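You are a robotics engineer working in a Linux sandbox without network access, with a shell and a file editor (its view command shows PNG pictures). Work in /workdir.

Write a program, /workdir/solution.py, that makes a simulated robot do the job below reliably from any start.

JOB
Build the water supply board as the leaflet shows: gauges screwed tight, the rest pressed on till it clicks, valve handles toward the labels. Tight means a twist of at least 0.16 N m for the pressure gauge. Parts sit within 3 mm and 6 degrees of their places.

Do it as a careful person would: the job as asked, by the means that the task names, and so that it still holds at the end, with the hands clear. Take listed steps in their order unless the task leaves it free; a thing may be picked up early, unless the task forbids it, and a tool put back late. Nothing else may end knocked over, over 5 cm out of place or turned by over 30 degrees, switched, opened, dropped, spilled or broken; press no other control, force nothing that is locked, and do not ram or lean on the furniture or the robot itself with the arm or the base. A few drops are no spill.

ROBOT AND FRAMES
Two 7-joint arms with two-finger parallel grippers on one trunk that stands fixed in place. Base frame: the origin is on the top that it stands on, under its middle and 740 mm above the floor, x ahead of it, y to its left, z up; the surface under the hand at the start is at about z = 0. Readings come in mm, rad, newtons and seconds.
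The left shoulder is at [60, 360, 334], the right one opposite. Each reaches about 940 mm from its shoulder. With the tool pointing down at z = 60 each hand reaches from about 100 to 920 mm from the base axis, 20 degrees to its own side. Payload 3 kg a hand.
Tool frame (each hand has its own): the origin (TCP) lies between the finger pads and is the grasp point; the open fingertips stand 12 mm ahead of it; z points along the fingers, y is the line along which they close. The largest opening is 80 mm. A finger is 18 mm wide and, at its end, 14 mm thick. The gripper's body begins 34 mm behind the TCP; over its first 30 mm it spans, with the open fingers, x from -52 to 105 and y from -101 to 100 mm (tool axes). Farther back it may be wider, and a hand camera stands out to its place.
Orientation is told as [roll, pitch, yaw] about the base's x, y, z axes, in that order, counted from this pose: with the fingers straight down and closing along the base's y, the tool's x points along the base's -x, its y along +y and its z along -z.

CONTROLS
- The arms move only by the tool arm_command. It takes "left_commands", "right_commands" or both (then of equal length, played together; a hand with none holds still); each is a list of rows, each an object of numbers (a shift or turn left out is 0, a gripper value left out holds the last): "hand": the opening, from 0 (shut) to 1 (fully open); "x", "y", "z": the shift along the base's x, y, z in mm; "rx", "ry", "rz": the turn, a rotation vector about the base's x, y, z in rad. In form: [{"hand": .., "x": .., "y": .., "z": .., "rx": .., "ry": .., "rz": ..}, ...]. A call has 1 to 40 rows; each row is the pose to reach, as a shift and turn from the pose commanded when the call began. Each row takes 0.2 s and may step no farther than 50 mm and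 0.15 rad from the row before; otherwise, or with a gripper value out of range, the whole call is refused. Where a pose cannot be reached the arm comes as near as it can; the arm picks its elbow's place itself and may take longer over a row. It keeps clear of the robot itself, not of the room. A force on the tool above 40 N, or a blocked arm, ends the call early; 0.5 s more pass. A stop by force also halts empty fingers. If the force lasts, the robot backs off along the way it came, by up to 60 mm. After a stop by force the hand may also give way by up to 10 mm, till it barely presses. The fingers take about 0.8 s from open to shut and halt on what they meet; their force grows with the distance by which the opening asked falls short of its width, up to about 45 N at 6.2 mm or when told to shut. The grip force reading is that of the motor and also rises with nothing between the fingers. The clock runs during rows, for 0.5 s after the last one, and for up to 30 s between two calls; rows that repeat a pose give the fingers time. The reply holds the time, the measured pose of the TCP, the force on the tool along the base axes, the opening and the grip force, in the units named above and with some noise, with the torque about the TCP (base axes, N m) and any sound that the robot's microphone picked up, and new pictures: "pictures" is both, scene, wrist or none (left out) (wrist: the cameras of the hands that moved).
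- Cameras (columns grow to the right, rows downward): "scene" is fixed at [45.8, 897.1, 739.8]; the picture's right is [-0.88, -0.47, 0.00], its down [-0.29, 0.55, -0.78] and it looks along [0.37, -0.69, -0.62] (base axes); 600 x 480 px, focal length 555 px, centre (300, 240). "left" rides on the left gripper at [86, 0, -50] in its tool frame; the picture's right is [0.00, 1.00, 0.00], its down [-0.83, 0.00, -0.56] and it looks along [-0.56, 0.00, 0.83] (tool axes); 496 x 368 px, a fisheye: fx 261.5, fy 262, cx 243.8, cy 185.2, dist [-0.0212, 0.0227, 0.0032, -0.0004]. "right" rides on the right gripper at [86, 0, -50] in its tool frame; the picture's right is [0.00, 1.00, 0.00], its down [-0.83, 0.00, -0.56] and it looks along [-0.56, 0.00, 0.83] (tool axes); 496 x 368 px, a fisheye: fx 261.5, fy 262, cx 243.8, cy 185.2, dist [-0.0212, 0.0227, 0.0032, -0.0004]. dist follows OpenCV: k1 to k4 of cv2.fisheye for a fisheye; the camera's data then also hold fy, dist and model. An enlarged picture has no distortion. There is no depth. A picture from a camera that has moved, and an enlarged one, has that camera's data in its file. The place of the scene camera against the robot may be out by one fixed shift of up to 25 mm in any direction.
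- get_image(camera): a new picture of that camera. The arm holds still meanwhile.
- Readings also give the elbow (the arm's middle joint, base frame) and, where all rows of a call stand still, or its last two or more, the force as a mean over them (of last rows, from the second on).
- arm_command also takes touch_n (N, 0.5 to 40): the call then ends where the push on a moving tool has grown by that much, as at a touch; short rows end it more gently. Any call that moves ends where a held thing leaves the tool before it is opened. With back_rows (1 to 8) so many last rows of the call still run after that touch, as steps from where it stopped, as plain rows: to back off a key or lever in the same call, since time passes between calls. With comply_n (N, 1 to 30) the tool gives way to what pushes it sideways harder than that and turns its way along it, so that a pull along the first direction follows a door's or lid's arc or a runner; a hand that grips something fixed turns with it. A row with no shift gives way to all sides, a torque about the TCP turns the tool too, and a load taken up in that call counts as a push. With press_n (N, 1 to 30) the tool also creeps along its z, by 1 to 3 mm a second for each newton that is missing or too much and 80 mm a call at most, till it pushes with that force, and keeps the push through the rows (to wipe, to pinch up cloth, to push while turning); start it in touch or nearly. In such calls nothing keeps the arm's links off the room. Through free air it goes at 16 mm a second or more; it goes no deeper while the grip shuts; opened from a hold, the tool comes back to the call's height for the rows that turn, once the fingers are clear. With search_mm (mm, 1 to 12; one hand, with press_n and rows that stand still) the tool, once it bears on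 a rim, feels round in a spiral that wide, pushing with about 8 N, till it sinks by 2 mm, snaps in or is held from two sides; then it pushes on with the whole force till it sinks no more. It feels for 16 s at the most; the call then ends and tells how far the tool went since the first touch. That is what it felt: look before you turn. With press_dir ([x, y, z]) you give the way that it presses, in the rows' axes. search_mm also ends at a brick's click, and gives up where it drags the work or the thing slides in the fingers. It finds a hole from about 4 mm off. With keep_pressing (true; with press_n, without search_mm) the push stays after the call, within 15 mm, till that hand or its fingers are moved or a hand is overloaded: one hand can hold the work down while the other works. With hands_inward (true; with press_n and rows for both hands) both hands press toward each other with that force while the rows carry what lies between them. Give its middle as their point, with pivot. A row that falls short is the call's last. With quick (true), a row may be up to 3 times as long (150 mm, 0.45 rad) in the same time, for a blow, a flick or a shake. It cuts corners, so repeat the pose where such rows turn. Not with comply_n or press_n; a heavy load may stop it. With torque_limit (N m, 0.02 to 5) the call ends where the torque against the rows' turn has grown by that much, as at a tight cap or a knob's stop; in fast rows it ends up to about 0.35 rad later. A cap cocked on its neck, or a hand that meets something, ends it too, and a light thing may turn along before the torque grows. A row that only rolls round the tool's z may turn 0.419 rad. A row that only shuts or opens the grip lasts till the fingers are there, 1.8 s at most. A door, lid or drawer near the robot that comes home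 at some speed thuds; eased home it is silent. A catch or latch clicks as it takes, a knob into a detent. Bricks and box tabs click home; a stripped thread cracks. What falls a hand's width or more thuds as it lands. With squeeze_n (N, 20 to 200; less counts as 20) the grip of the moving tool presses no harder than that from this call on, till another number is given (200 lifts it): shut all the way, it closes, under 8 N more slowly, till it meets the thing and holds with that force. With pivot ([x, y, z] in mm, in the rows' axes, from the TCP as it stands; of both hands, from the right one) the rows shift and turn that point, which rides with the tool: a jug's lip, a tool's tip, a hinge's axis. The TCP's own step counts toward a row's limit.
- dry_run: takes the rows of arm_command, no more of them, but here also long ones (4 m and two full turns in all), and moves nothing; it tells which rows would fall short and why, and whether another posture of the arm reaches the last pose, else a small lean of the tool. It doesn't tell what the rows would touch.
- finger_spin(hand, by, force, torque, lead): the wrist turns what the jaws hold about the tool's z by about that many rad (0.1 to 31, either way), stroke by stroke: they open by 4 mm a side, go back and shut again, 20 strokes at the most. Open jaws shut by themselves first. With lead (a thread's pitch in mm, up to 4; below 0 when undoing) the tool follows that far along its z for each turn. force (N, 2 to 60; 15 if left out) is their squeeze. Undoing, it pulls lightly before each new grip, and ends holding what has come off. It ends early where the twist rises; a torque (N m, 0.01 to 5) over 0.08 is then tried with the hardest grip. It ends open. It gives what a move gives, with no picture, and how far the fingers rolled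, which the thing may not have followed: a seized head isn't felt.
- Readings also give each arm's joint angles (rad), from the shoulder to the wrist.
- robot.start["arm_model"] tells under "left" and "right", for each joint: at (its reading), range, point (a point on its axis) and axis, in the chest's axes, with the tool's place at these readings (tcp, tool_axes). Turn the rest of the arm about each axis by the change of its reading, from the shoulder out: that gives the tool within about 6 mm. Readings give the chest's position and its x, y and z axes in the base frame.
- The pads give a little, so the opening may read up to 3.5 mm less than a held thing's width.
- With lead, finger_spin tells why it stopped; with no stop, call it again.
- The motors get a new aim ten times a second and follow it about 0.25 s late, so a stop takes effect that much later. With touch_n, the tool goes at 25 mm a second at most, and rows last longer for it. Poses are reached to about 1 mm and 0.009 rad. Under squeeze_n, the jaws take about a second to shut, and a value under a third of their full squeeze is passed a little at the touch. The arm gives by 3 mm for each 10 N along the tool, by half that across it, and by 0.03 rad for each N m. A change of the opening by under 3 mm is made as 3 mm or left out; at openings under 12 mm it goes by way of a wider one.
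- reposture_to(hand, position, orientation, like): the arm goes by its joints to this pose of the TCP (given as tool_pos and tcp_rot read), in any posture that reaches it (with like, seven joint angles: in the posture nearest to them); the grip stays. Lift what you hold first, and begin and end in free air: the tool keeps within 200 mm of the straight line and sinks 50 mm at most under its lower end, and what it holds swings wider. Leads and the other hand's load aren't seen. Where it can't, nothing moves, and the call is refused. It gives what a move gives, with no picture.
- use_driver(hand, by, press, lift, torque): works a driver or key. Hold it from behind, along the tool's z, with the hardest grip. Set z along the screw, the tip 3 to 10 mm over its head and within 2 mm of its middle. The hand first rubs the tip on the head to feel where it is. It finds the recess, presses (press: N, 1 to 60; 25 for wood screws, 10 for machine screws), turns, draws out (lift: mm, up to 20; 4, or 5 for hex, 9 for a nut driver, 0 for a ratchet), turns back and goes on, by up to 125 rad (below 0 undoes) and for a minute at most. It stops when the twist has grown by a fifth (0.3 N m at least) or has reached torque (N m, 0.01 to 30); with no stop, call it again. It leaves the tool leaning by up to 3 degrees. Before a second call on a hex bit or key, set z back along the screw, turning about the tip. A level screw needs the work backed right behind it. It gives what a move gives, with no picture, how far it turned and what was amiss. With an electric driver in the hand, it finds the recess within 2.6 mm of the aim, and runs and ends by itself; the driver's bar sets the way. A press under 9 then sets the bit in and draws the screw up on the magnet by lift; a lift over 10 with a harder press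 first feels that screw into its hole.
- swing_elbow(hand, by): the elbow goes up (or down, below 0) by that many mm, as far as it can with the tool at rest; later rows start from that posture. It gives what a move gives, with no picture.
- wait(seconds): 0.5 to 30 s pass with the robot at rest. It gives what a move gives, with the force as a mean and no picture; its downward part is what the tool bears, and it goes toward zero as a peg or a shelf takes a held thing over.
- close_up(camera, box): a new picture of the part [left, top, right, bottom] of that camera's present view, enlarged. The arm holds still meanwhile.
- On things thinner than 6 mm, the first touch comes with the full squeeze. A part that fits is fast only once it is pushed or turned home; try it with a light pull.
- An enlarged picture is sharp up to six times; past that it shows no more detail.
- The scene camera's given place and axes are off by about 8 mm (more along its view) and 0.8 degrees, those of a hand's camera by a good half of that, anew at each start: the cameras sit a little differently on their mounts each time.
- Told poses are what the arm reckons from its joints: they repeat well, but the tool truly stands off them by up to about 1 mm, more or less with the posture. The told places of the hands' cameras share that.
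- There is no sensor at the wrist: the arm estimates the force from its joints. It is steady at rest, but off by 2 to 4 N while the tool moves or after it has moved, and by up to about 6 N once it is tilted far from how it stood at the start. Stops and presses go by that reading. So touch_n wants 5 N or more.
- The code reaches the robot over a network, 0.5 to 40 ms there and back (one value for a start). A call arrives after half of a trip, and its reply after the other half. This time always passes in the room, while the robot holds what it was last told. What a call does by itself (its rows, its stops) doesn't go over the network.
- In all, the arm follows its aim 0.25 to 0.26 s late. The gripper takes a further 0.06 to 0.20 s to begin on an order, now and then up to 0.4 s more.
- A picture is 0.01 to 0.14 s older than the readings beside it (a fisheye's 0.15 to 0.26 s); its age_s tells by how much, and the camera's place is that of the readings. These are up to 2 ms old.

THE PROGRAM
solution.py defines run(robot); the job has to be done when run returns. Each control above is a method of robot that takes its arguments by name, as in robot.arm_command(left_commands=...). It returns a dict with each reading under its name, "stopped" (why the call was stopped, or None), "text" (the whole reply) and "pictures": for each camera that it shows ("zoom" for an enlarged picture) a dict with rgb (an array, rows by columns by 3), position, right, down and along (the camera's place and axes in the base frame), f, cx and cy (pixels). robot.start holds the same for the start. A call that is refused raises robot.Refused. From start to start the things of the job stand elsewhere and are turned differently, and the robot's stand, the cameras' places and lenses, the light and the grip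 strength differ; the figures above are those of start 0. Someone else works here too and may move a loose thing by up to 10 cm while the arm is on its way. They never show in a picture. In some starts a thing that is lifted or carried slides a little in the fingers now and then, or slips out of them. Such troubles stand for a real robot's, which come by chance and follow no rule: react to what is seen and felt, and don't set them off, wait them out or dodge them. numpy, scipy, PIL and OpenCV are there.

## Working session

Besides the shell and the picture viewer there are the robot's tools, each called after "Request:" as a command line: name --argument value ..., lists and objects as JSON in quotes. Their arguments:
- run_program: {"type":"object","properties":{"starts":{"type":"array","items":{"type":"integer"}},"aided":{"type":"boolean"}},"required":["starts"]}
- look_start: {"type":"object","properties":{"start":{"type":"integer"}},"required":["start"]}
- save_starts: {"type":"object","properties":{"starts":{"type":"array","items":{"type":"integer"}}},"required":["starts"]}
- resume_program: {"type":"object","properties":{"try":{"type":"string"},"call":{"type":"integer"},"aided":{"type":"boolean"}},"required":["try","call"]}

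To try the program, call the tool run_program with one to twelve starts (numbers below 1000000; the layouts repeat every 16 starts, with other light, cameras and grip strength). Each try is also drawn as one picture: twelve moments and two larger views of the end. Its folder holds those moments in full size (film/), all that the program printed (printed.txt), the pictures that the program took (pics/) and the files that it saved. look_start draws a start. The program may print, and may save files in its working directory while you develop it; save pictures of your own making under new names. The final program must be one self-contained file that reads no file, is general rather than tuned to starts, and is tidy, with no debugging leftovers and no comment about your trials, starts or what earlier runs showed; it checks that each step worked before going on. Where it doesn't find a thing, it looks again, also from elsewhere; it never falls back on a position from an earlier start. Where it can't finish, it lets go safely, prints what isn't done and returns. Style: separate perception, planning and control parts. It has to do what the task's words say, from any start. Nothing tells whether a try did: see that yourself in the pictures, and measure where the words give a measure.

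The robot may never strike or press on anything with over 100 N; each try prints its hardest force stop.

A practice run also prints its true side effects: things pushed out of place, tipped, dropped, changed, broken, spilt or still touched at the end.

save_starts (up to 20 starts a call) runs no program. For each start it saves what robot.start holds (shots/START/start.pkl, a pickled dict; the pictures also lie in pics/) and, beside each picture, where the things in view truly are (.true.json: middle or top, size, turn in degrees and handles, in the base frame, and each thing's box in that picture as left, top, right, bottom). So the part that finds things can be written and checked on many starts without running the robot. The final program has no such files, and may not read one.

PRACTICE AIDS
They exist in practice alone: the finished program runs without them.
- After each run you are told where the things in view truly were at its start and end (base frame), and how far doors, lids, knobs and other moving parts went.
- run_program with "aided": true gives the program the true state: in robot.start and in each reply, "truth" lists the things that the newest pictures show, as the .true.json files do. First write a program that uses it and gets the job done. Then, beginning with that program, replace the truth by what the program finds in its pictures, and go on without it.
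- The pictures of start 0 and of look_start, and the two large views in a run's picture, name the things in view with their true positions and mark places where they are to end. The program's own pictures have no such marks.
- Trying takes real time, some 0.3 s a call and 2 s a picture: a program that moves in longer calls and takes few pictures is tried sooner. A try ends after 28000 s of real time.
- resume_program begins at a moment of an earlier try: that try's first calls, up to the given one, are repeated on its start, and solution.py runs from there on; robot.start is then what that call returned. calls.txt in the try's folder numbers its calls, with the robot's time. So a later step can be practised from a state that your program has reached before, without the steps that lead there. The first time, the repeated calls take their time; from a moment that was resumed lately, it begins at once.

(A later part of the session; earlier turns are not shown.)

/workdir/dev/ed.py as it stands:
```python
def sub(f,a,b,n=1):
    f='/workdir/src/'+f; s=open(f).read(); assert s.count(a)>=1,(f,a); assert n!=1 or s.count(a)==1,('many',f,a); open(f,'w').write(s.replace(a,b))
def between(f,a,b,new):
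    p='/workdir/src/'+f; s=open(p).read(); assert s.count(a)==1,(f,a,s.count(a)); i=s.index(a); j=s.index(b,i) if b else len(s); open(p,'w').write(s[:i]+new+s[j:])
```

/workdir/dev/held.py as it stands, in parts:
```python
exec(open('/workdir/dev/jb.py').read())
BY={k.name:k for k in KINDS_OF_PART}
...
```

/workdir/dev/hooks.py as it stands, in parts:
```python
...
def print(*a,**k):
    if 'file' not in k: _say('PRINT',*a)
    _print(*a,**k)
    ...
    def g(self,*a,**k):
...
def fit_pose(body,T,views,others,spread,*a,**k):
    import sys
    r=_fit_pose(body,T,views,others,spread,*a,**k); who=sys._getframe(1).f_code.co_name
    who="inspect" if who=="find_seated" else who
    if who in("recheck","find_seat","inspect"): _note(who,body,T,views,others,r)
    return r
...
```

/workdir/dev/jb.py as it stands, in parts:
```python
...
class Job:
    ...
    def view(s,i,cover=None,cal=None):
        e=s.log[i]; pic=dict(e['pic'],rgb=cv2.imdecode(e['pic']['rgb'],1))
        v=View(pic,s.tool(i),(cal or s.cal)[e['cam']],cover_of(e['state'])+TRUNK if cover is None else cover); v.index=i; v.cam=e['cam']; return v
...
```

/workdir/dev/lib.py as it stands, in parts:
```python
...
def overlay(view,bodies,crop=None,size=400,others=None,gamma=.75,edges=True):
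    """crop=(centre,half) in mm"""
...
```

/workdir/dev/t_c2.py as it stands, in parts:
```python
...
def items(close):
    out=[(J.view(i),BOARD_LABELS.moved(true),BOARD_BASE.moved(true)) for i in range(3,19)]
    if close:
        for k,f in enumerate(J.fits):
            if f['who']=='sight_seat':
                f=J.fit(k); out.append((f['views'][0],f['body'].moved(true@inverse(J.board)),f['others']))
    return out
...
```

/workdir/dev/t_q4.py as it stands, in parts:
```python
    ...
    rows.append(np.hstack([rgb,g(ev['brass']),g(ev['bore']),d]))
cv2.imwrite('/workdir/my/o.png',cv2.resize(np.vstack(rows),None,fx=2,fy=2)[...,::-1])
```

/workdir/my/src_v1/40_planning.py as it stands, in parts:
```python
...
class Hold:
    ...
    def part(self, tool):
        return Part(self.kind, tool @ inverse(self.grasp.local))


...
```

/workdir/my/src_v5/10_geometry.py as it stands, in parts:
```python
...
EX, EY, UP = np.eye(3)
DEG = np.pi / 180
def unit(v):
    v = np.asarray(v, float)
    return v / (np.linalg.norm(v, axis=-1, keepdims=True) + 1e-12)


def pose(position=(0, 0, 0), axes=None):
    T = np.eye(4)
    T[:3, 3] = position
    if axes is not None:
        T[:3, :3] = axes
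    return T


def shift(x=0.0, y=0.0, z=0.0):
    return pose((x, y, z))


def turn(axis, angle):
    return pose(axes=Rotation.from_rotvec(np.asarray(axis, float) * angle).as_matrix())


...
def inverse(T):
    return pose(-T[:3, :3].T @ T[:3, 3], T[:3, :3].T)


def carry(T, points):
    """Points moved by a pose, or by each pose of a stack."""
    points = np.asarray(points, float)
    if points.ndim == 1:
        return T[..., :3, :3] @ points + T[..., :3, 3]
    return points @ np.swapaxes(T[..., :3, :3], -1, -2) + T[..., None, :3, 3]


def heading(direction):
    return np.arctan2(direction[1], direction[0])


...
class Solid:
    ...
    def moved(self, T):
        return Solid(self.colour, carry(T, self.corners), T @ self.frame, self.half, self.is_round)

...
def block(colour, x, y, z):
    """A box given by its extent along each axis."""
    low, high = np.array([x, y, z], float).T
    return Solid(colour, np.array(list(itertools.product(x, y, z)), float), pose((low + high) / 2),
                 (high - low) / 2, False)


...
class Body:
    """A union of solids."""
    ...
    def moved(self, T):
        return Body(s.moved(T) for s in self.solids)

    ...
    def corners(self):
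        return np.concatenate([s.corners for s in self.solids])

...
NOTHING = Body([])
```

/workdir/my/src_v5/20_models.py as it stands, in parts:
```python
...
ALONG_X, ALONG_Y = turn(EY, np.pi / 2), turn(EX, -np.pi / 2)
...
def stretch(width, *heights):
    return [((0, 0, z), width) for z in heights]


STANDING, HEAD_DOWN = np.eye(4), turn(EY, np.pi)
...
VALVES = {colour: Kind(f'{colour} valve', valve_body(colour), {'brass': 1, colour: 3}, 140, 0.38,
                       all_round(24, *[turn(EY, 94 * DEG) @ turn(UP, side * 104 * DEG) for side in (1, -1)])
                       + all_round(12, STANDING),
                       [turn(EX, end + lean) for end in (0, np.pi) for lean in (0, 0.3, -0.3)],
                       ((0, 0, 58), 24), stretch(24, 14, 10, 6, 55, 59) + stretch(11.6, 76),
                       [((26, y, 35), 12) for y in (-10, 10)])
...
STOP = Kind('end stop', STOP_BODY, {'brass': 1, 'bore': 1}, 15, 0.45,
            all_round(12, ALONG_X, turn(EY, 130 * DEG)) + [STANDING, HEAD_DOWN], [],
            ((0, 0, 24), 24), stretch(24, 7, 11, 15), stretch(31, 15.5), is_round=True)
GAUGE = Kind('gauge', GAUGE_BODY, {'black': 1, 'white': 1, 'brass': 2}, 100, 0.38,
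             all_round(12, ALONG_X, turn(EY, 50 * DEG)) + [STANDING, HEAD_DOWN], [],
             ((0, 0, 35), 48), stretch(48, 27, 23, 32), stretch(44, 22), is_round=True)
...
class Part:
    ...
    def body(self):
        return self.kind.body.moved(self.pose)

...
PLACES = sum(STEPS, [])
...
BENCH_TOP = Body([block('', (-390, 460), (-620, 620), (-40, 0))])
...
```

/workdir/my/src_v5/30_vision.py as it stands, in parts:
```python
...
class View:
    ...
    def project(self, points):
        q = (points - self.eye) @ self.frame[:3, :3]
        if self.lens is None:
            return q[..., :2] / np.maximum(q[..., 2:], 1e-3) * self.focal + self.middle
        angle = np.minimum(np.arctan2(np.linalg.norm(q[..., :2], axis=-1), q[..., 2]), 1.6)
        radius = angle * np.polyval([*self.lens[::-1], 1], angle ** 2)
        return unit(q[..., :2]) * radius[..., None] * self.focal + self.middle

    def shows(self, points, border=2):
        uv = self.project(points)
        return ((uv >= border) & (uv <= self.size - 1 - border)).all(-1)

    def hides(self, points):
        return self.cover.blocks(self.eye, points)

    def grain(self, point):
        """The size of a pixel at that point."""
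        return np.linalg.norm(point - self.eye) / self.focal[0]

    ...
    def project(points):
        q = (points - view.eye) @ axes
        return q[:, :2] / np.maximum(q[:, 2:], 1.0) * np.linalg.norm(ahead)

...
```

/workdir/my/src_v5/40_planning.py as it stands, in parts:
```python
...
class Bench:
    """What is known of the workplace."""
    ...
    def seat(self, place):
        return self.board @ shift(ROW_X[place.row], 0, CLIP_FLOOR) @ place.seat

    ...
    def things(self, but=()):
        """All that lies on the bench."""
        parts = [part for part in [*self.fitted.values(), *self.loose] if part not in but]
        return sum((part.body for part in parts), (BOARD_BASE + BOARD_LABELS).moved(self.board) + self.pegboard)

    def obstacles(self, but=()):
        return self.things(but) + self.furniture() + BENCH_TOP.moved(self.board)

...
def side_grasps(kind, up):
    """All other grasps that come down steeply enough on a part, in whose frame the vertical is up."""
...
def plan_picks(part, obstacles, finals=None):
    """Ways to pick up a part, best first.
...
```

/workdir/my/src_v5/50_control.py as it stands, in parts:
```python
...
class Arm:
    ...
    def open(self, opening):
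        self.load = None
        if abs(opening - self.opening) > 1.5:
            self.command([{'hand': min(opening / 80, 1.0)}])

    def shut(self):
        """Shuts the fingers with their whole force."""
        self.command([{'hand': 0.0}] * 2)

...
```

View /workdir/runs/031_start25/film.png

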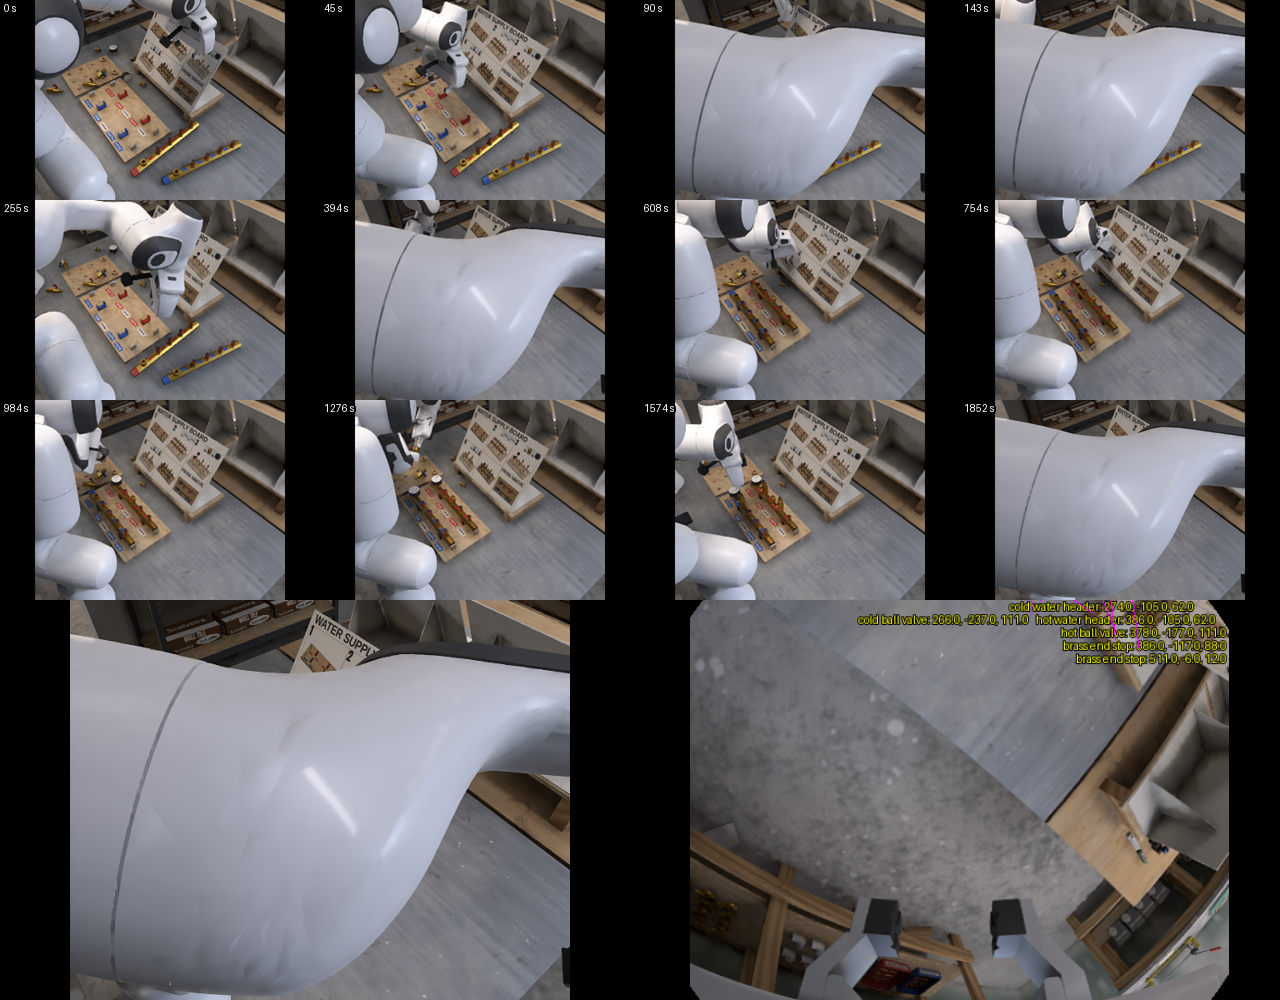

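```bash
cd /workdir; export OMP_NUM_THREADS=1 OPENBLAS_NUM_THREADS=1; cat > dev/v3.py <<'EOF'
import sys; exec(open('/workdir/dev/jb.py').read())
J=Job(sys.argv[1]); B=J.board; ims=[]
def wire(im,v,solid,col,k):
    C=solid.corners
    for a,b in itertools.combinations(range(8),2):
        if bin(a^b).count('1')==1:
            P=np.linspace(C[a],C[b],60); P=P[v.shows(P)]
            for u in v.project(P)*k: cv2.circle(im,(int(u[0]),int(u[1])),1,col,-1)
NOM=Body([block('grey',(208,410),(-220,220),(0,60)),block('grey',(0,3),(-210,210),(0,297)).moved(shift(221,0,60)@turn(EY,27*DEG))]).moved(B)
tgt=carry(B,(215,float(sys.argv[2]),40))
c=[(i,J.view(i)) for i,e in enumerate(J.log) if e['n']<420]
c=[(i,v) for i,v in c if v.shows(tgt,30) and not v.hides(tgt[None])[0] and v.eye[0]<tgt[0]+40]
c.sort(key=lambda x:-abs(unit(x[1].eye-tgt)[1]))
for i,v in c[:6]:
    k=500/v.size.max(); im=overlay(v,[],None,500)
    for s in NOM.solids: wire(im,v,s,(0,255,0),k)
    cv2.putText(im,str(i),(4,16),0,.5,(255,255,0)); ims.append(im)
ims+=[0*ims[0]]*(6-len(ims))
cv2.imwrite('my/o.png',np.vstack([np.hstack(ims[:3]),np.hstack(ims[3:])])[...,::-1])
EOF
python dev/v3.py 031_start25 200
```

```text
(no output)
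```

View /workdir/my/o.png

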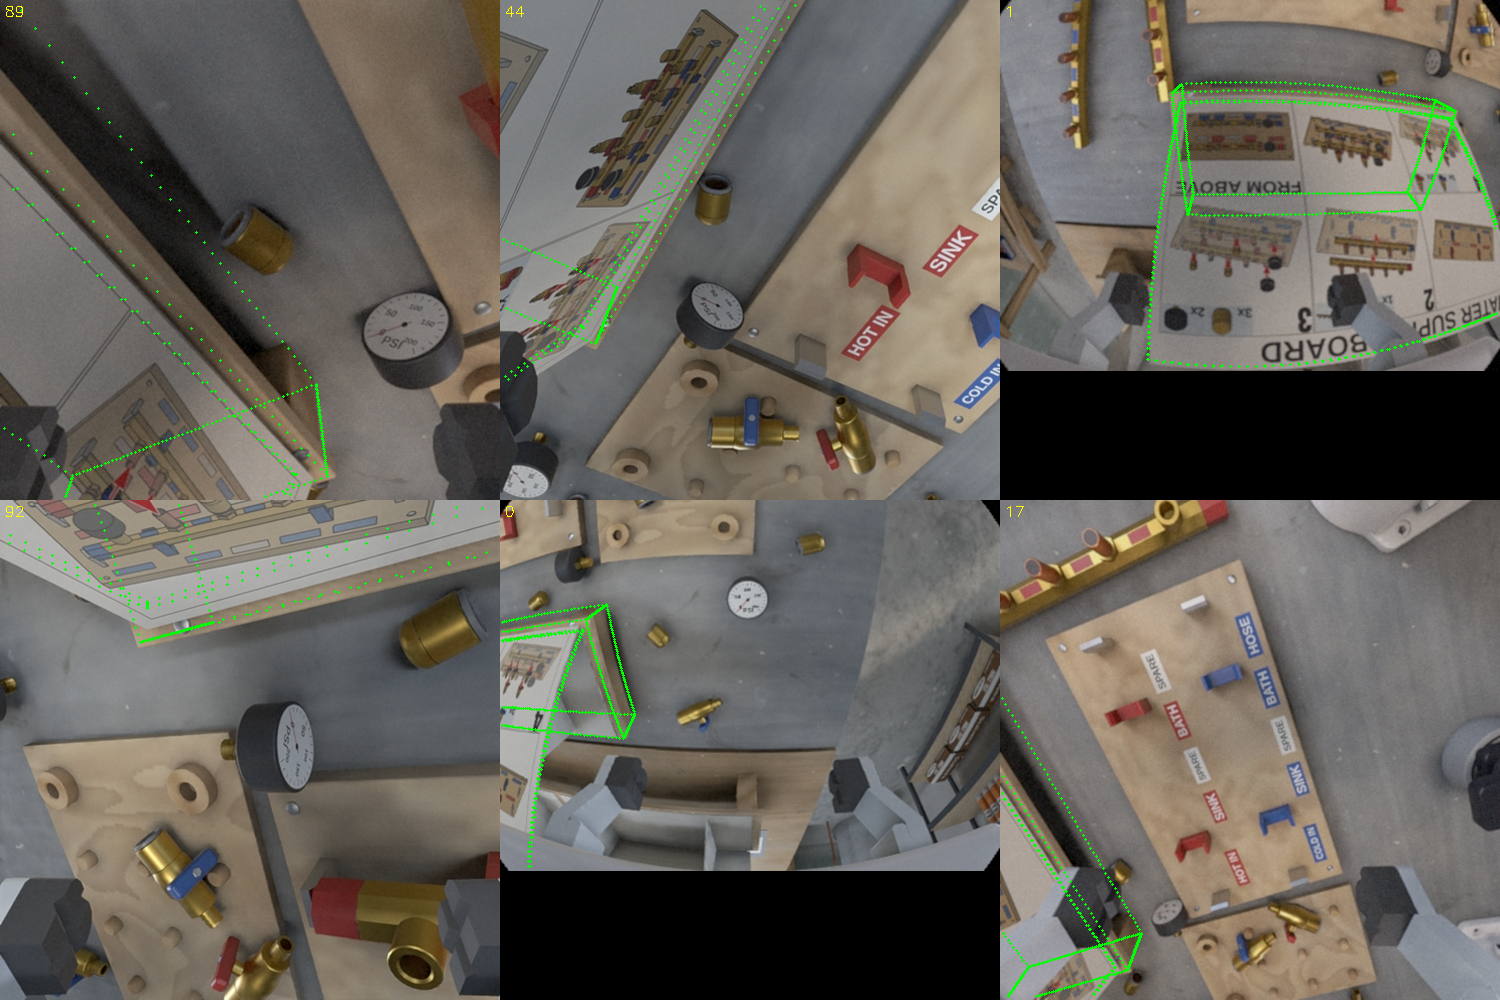

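```bash
cd /workdir; export OMP_NUM_THREADS=1 OPENBLAS_NUM_THREADS=1; python dev/v3.py 031_start20 200
```

```text
(no output)
```

View /workdir/my/o.png

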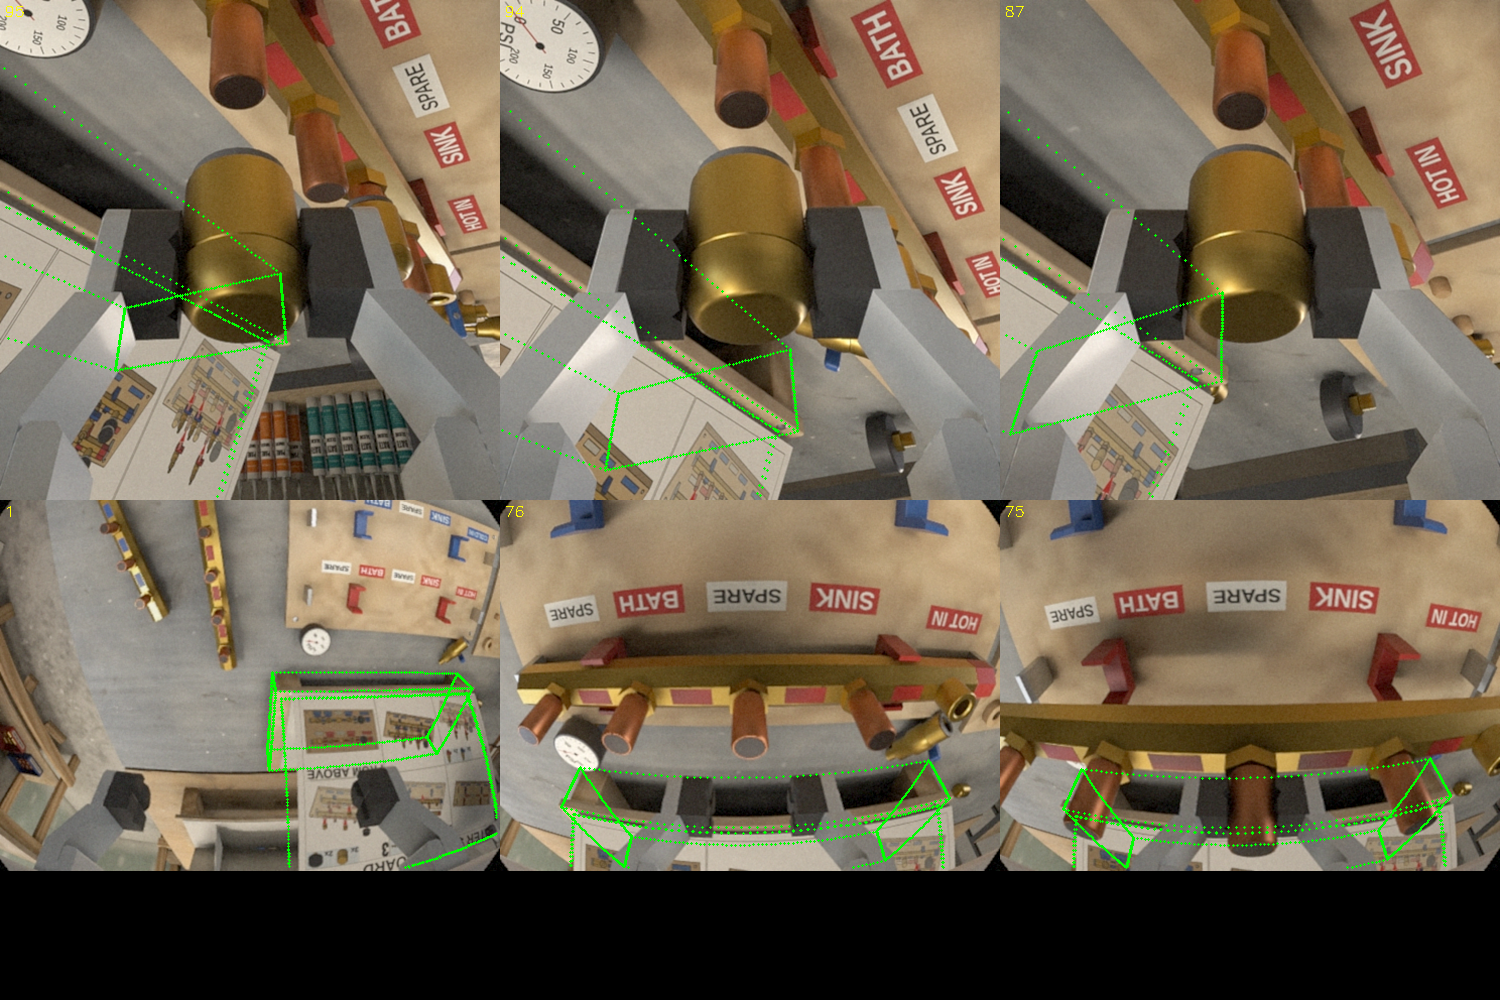

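```bash
cd /workdir; export OMP_NUM_THREADS=1 OPENBLAS_NUM_THREADS=1; cat > dev/t_c1.py <<'EOF'
# coverage of the channel between the board and the stand
import sys; argv=sys.argv; __name__='x'
exec(open('/workdir/dev/t_g1.py').read())
def samples(n,seed=0):
    rng=np.random.default_rng(seed)
    for name,kind,rest in (('stop lying',STOP,ALONG_X),('stop up',STOP,STANDING),('gauge up',GAUGE,STANDING),('gauge down',GAUGE,HEAD_DOWN),('gauge side',GAUGE,ALONG_X),('valve',VALVES['red'],None)):
        for k in range(n):
            R=turn(UP,rng.uniform(0,6.28))@(kind.rests[rng.integers(48)] if rest is None else rest)@pose(-kind.middle); C=carry(R,kind.body.corners())
            lo,hi=116-C[:,0].min(),207-C[:,0].max()
            if hi<lo: continue
            x=lo+(hi-lo)*(k+0.5)/n
            yield name,kind,shift(x,rng.uniform(-190,190),-C[:,2].min())@R,hi-x
def state(k):
    b=Bench(shift(330,-55,0)); b.fitted={p:Part(p.kind,b.seat(p)) for p in PLACES[:k]}; return b
def table(test,states=(0,5,11),n=16):
    for k in states:
        res={}; t0=time.process_time()
        for name,kind,T,gap in samples(n):
            b=state(k); res.setdefault(name,[]).append(test(b,Part(kind,b.board@T)))
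        print('fitted',k,' | '.join(f"{a} {''.join(r)}" for a,r in res.items()),'%.0fs'%(time.process_time()-t0),flush=True)
if len(argv)>1:
    SNUG=Body([block('grey',(207,415),(-222,222),(0,60)),block('grey',(-1,110),(-215,215),(0,300)).moved(shift(221,0,60)@turn(EY,27*DEG))])
    def test(b,p):
        if any(plan_picks(p,b.obstacles())): return '#'
        return 's' if any(plan_picks(p,b.things()+SNUG.moved(b.board)+BENCH_TOP.moved(b.board))) else '.'
    table(test,tuple(map(int,argv[1:])))
EOF
(python dev/t_c1.py 0 11 > my/a.txt 2>&1 &); python dev/t_c1.py 5 > my/b.txt 2>&1; while pgrep -f t_c1.py > /dev/null; do sleep 3; done; cat my/a.txt my/b.txt
```

```text
fitted 0 stop lying ################ | stop up ###########ss..# | gauge up ################ | gauge down ##############ss | gauge side ################ | valve ################ 7s
fitted 11 stop lying .##.###......#.. | stop up ..#...s...s..... | gauge up .####s#s...#.#.s | gauge down #.s#.#.##.##.... | gauge side s#.ss.s##ssss.s# | valve #s##.##s#.#sss.. 52s
fitted 5 stop lying s######ss..ss#.. | stop up #.#s..#.#.s..... | gauge up #####s########## | gauge down ##s#.####s##ssss | gauge side ##############s# | valve ################ 22s
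```

```bash
cd /workdir; export OMP_NUM_THREADS=1 OPENBLAS_NUM_THREADS=1; cat > /tmp/e1.py <<'EOF'
exec(open('/workdir/dev/ed.py').read())
between('40_planning.py','    The fingers come down turned by the skew','@lru_cache(maxsize=None)','''    The fingers come down turned by the skew and off to one side by the slide. As a rule they turn and
    push the part into line as they shut.
    """
    local: np.ndarray
    point: tuple
    width: float
    upright: bool = False
    merit: float = 0.0
    spare: float = 12.0
    skew: float = 0.0
    slide: float = 0.0

    @property
    def opening(self):
        return self.width + self.spare + 24 * abs(self.skew) + 2 * abs(self.slide)

    def tool(self, part):
        T = part.pose @ self.local
        if self.slide:
            T = pose(self.slide * unit(T[:3, 1] * (1, 1, 0))) @ T
        if not self.skew:
            return T
        pivot = carry(part.pose, self.point)
        return pose(pivot) @ turn(UP, self.skew) @ pose(-pivot) @ T


''')
EOF
python /tmp/e1.py; cat > dev/t_c2.py <<'EOF'
import sys; A=sys.argv[1:]; sys.argv=sys.argv[:1]
exec(open('/workdir/dev/t_c1.py').read())
SNUG=Body([block('grey',(207,415),(-222,222),(0,60)),block('grey',(-1,110),(-215,215),(0,300)).moved(shift(221,0,60)@turn(EY,27*DEG))])
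_cg=candidate_grasps
def plain_of(part): return next(_cg(part,NOTHING))
def slid(part,obstacles):
    plain=plain_of(part); lying=abs(part.pose[2,2])<0.5
    for skew in (0,18,35) if lying else (0,):
        yield [g for g in (replace(g,slide=s,skew=k*DEG) for g in plain for s in (-22,-11,11,22) for k in {skew,-skew}) if g.opening<=80]
def test(b,p):
    global candidate_grasps
    candidate_grasps=_cg; kind=p.kind; grips=kind.grips
    if any(plan_picks(p,b.obstacles())): return '#'
    O=b.things()+SNUG.moved(b.board)+BENCH_TOP.moved(b.board)
    if any(plan_picks(p,O)): return 's'
    try:
        extra={GAUGE:stretch(13,6)+stretch(48,40),STOP:stretch(24,21,3)}.get(kind)
        if extra:
            kind.grips=extra+grips; side_grasps.cache_clear()
            if any(plan_picks(p,O)): return 'g'
        candidate_grasps=slid
        return 'l' if any(plan_picks(p,O)) else '.'
    finally: kind.grips=grips; side_grasps.cache_clear()
res={}
for name,kind,T,gap in samples(24):
    if name.split()[0] in A:
        b=state({STOP:4,GAUGE:6}.get(kind,11)); res.setdefault(name,[]).append(test(b,Part(kind,b.board@T)))
for a,r in res.items(): print(a,''.join(r))
EOF
(time python dev/t_c2.py stop > my/a.txt 2>&1 &); python dev/t_c2.py gauge valve > my/b.txt 2>&1; while pgrep -f t_c2.py > /dev/null; do sleep 3; done; cat my/a.txt my/b.txt
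```

```text
stop lying g######sss#ss#ss#s#sgg#.
stop up #g#gs#sgs#s##g#lgssglgg#
gauge up #s##s#s#############ssss
gauge down #gsssss#g#gsg#gg#gsgssss
gauge side ##s##########s#####ss#l#
valve ssss#.#...####.###.#s.s#
real	0m25.672s
user	0m25.443s
sys	0m0.104s
```

```bash
cd /workdir; export OMP_NUM_THREADS=1 OPENBLAS_NUM_THREADS=1; cat > dev/t_l1.py <<'EOF'
import sys; exec(open('/workdir/dev/jb.py').read())
SLAB=Body([block('wood',(207,415),(-222,222),(50,60))])
SHEET=Body([block('paper',(0,0.1),(-210,210),(0,60)).moved(shift(219,0,60)@turn(EY,27*DEG))])
ims=[]
for run in sys.argv[1:]:
    J=Job(run); B=J.board; ix=[i for _,t in J.surveys[0]['tiles'] for i in t]
    tr=[t for i in ix for t in J.log[i]['truth'] or [] if t['name']=='leaflet' and t['centre'][0]<800][:1]
    V=[J.view(i) for i in range(0,max(ix)+1)]
    edge=carry(B,np.linspace((219,-200,60),(219,200,60),9))
    ok=[v for v in V if (v.shows(edge)&~v.hides(edge)).sum()>=3 and v.eye[0]<edge[0,0]+30]
    T,s=fit_pose(SHEET,B,ok,SLAB.moved(B),(6,0.01,0.01,1e-4,1e-4,0.03),(12,8,5,3,2))
    L=inverse(B)@T; print(run,len(ok),'dx %.1f yaw %.1f s %.2f'%(carry(L,(219,0,60))[0]-219,heading(L[:3,0])/DEG,s),[(np.array(t['centre'])-B[:3,3]-(309,0,193),t['yaw']+90) for t in tr],flush=True)
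    v=min(ok,key=lambda v:v.grain(edge[6])+9*(not v.shows(edge[6],40))); ims.append(overlay(v,[SHEET.moved(T)],(edge[6],70),380,SLAB.moved(B)))
ims+=[0*ims[0]]*(8-len(ims)); cv2.imwrite('my/o.png',np.vstack([np.hstack(ims[:4]),np.hstack(ims[4:8])])[...,::-1])
EOF
python dev/t_l1.py 031_start0 031_start17 031_start20 031_start21 030_start10 031_start25 031_start12 031_start18
```

```text
031_start0 13 dx -2.5 yaw -0.4 s 0.36 [(array([ 0.25,  1.31, -0.  ]), -1.0)]
031_start17 15 dx -5.7 yaw -1.1 s 0.44 [(array([-3.57, 11.54,  0.15]), -1.0)]
031_start20 14 dx -4.4 yaw -1.6 s 0.51 [(array([-1.84, 12.11,  0.11]), -2.0)]
031_start21 13 dx 3.0 yaw -0.1 s 0.41 [(array([4.8 , 7.38, 0.21]), 0.0)]
030_start10 10 dx 0.4 yaw -1.1 s 0.32 [(array([  2.05, -10.96,  -0.45]), -1.0)]
031_start25 12 dx -2.9 yaw 0.4 s 0.45 [(array([-0.06, -0.16, -0.16]), 0.0)]
031_start12 16 dx -3.3 yaw -0.4 s 0.30 [(array([ 0.22, -0.05, -0.01]), 0.0)]
031_start18 10 dx -2.7 yaw -0.2 s 0.40 [(array([-0.55,  0.64, -0.37]), 0.0)]
```

View /workdir/my/o.png

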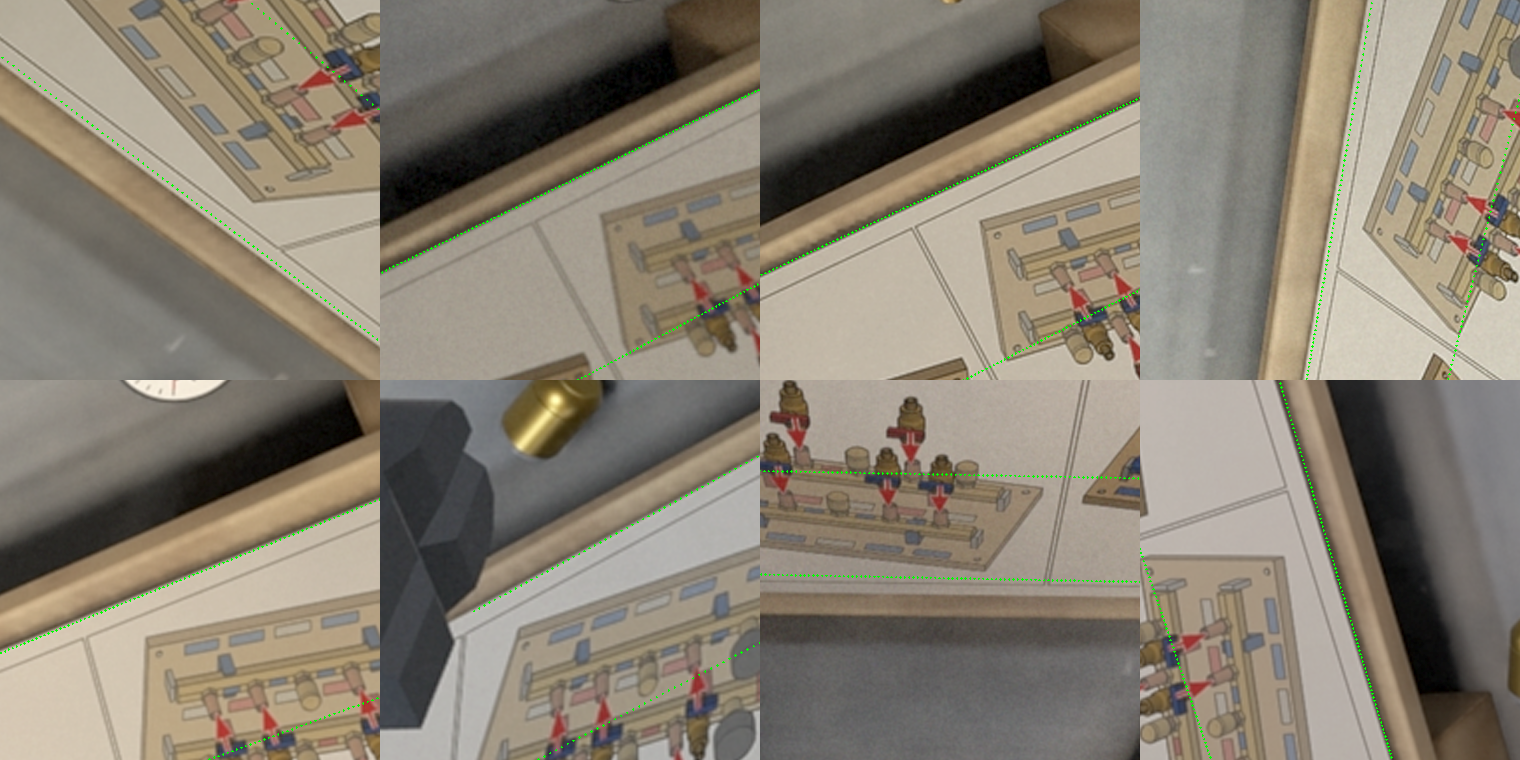

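```bash
cd /workdir; ls; ls src dev my | head -120; wc -l src/*; diff -r src my/src_v5
```

```text
__pycache__
dev
log.txt
my
pics
runs
shots
solution.py
src
start0
dev:
cal_off.py
cases.py
data.py
ed.py
held.py
hooks.py
inject.py
jb.py
k1.py
lg.py
lib.py
mk.sh
odd.py
prof.py
r1.py
r2.py
sheet.py
sumj.sh
sv.py
t_b1.py
t_b2.py
t_b3.py
t_b4.py
t_b5.py
t_b6.py
t_b7.py
t_c1.py
t_c2.py
t_c3.py
t_c4.py
t_c5.py
t_c6.py
t_c7.py
t_cal.py
t_d1.py
t_f1.py
t_g1.py
t_g10.py
t_g2.py
t_g3.py
t_g4.py
t_g5.py
t_g6.py
t_g7.py
t_g8.py
t_g9.py
t_h1.py
t_h2.py
t_h3.py
t_h4.py
t_j1.py
t_k.py
t_l1.py
t_m1.py
t_p1.py
t_p10.py
t_p11.py
t_p2.py
t_p3.py
t_p4.py
t_p5.py
t_p6.py
t_p7.py
t_p8.py
t_p9.py
t_q1.py
t_q10.py
t_q11.py
t_q2.py
t_q3.py
t_q4.py
t_q5.py
t_q6.py
t_q7.py
t_q8.py
t_q9.py
t_r1.py
t_r2.py
t_s.py
v1.py
v2.py
v3.py
x1.py
x10.py
x11.py
x12.py
x13.py
x2.py
x3.py
x4.py
x5.py
x6.py
x7.py
x8.py
x9.py
x_base.py
x_kin.py
x_view.py
xk.py

my:
R.pkl
a.txt
b.txt
board0.pkl
board1.pkl
board10.pkl
board11.pkl
board12.pkl
board13.pkl
board14.pkl
board15.pkl
board2.pkl
board3.pkl
board4.pkl
board5.pkl
board6.pkl
board7.pkl
board8.pkl
    14 src/00_head.py
   178 src/10_geometry.py
   226 src/20_models.py
    87 src/25_kinematics.py
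   258 src/30_vision.py
   352 src/35_perception.py
   548 src/40_planning.py
   243 src/50_control.py
   538 src/60_job.py
  2444 total
diff -r src/40_planning.py my/src_v5/40_planning.py
214,215c214
<     The fingers come down turned by the skew and off to one side by the slide. As a rule they turn and
<     push the part into line as they shut.
---
>     The fingers come down turned by the skew, and as a rule turn the part straight as they shut.
224d222
<     slide: float = 0.0
228c226
<         return self.width + self.spare + 24 * abs(self.skew) + 2 * abs(self.slide)
---
>         return self.width + self.spare + 24 * abs(self.skew)
232,233d229
<         if self.slide:
<             T = pose(self.slide * unit(T[:3, 1] * (1, 1, 0))) @ T
```

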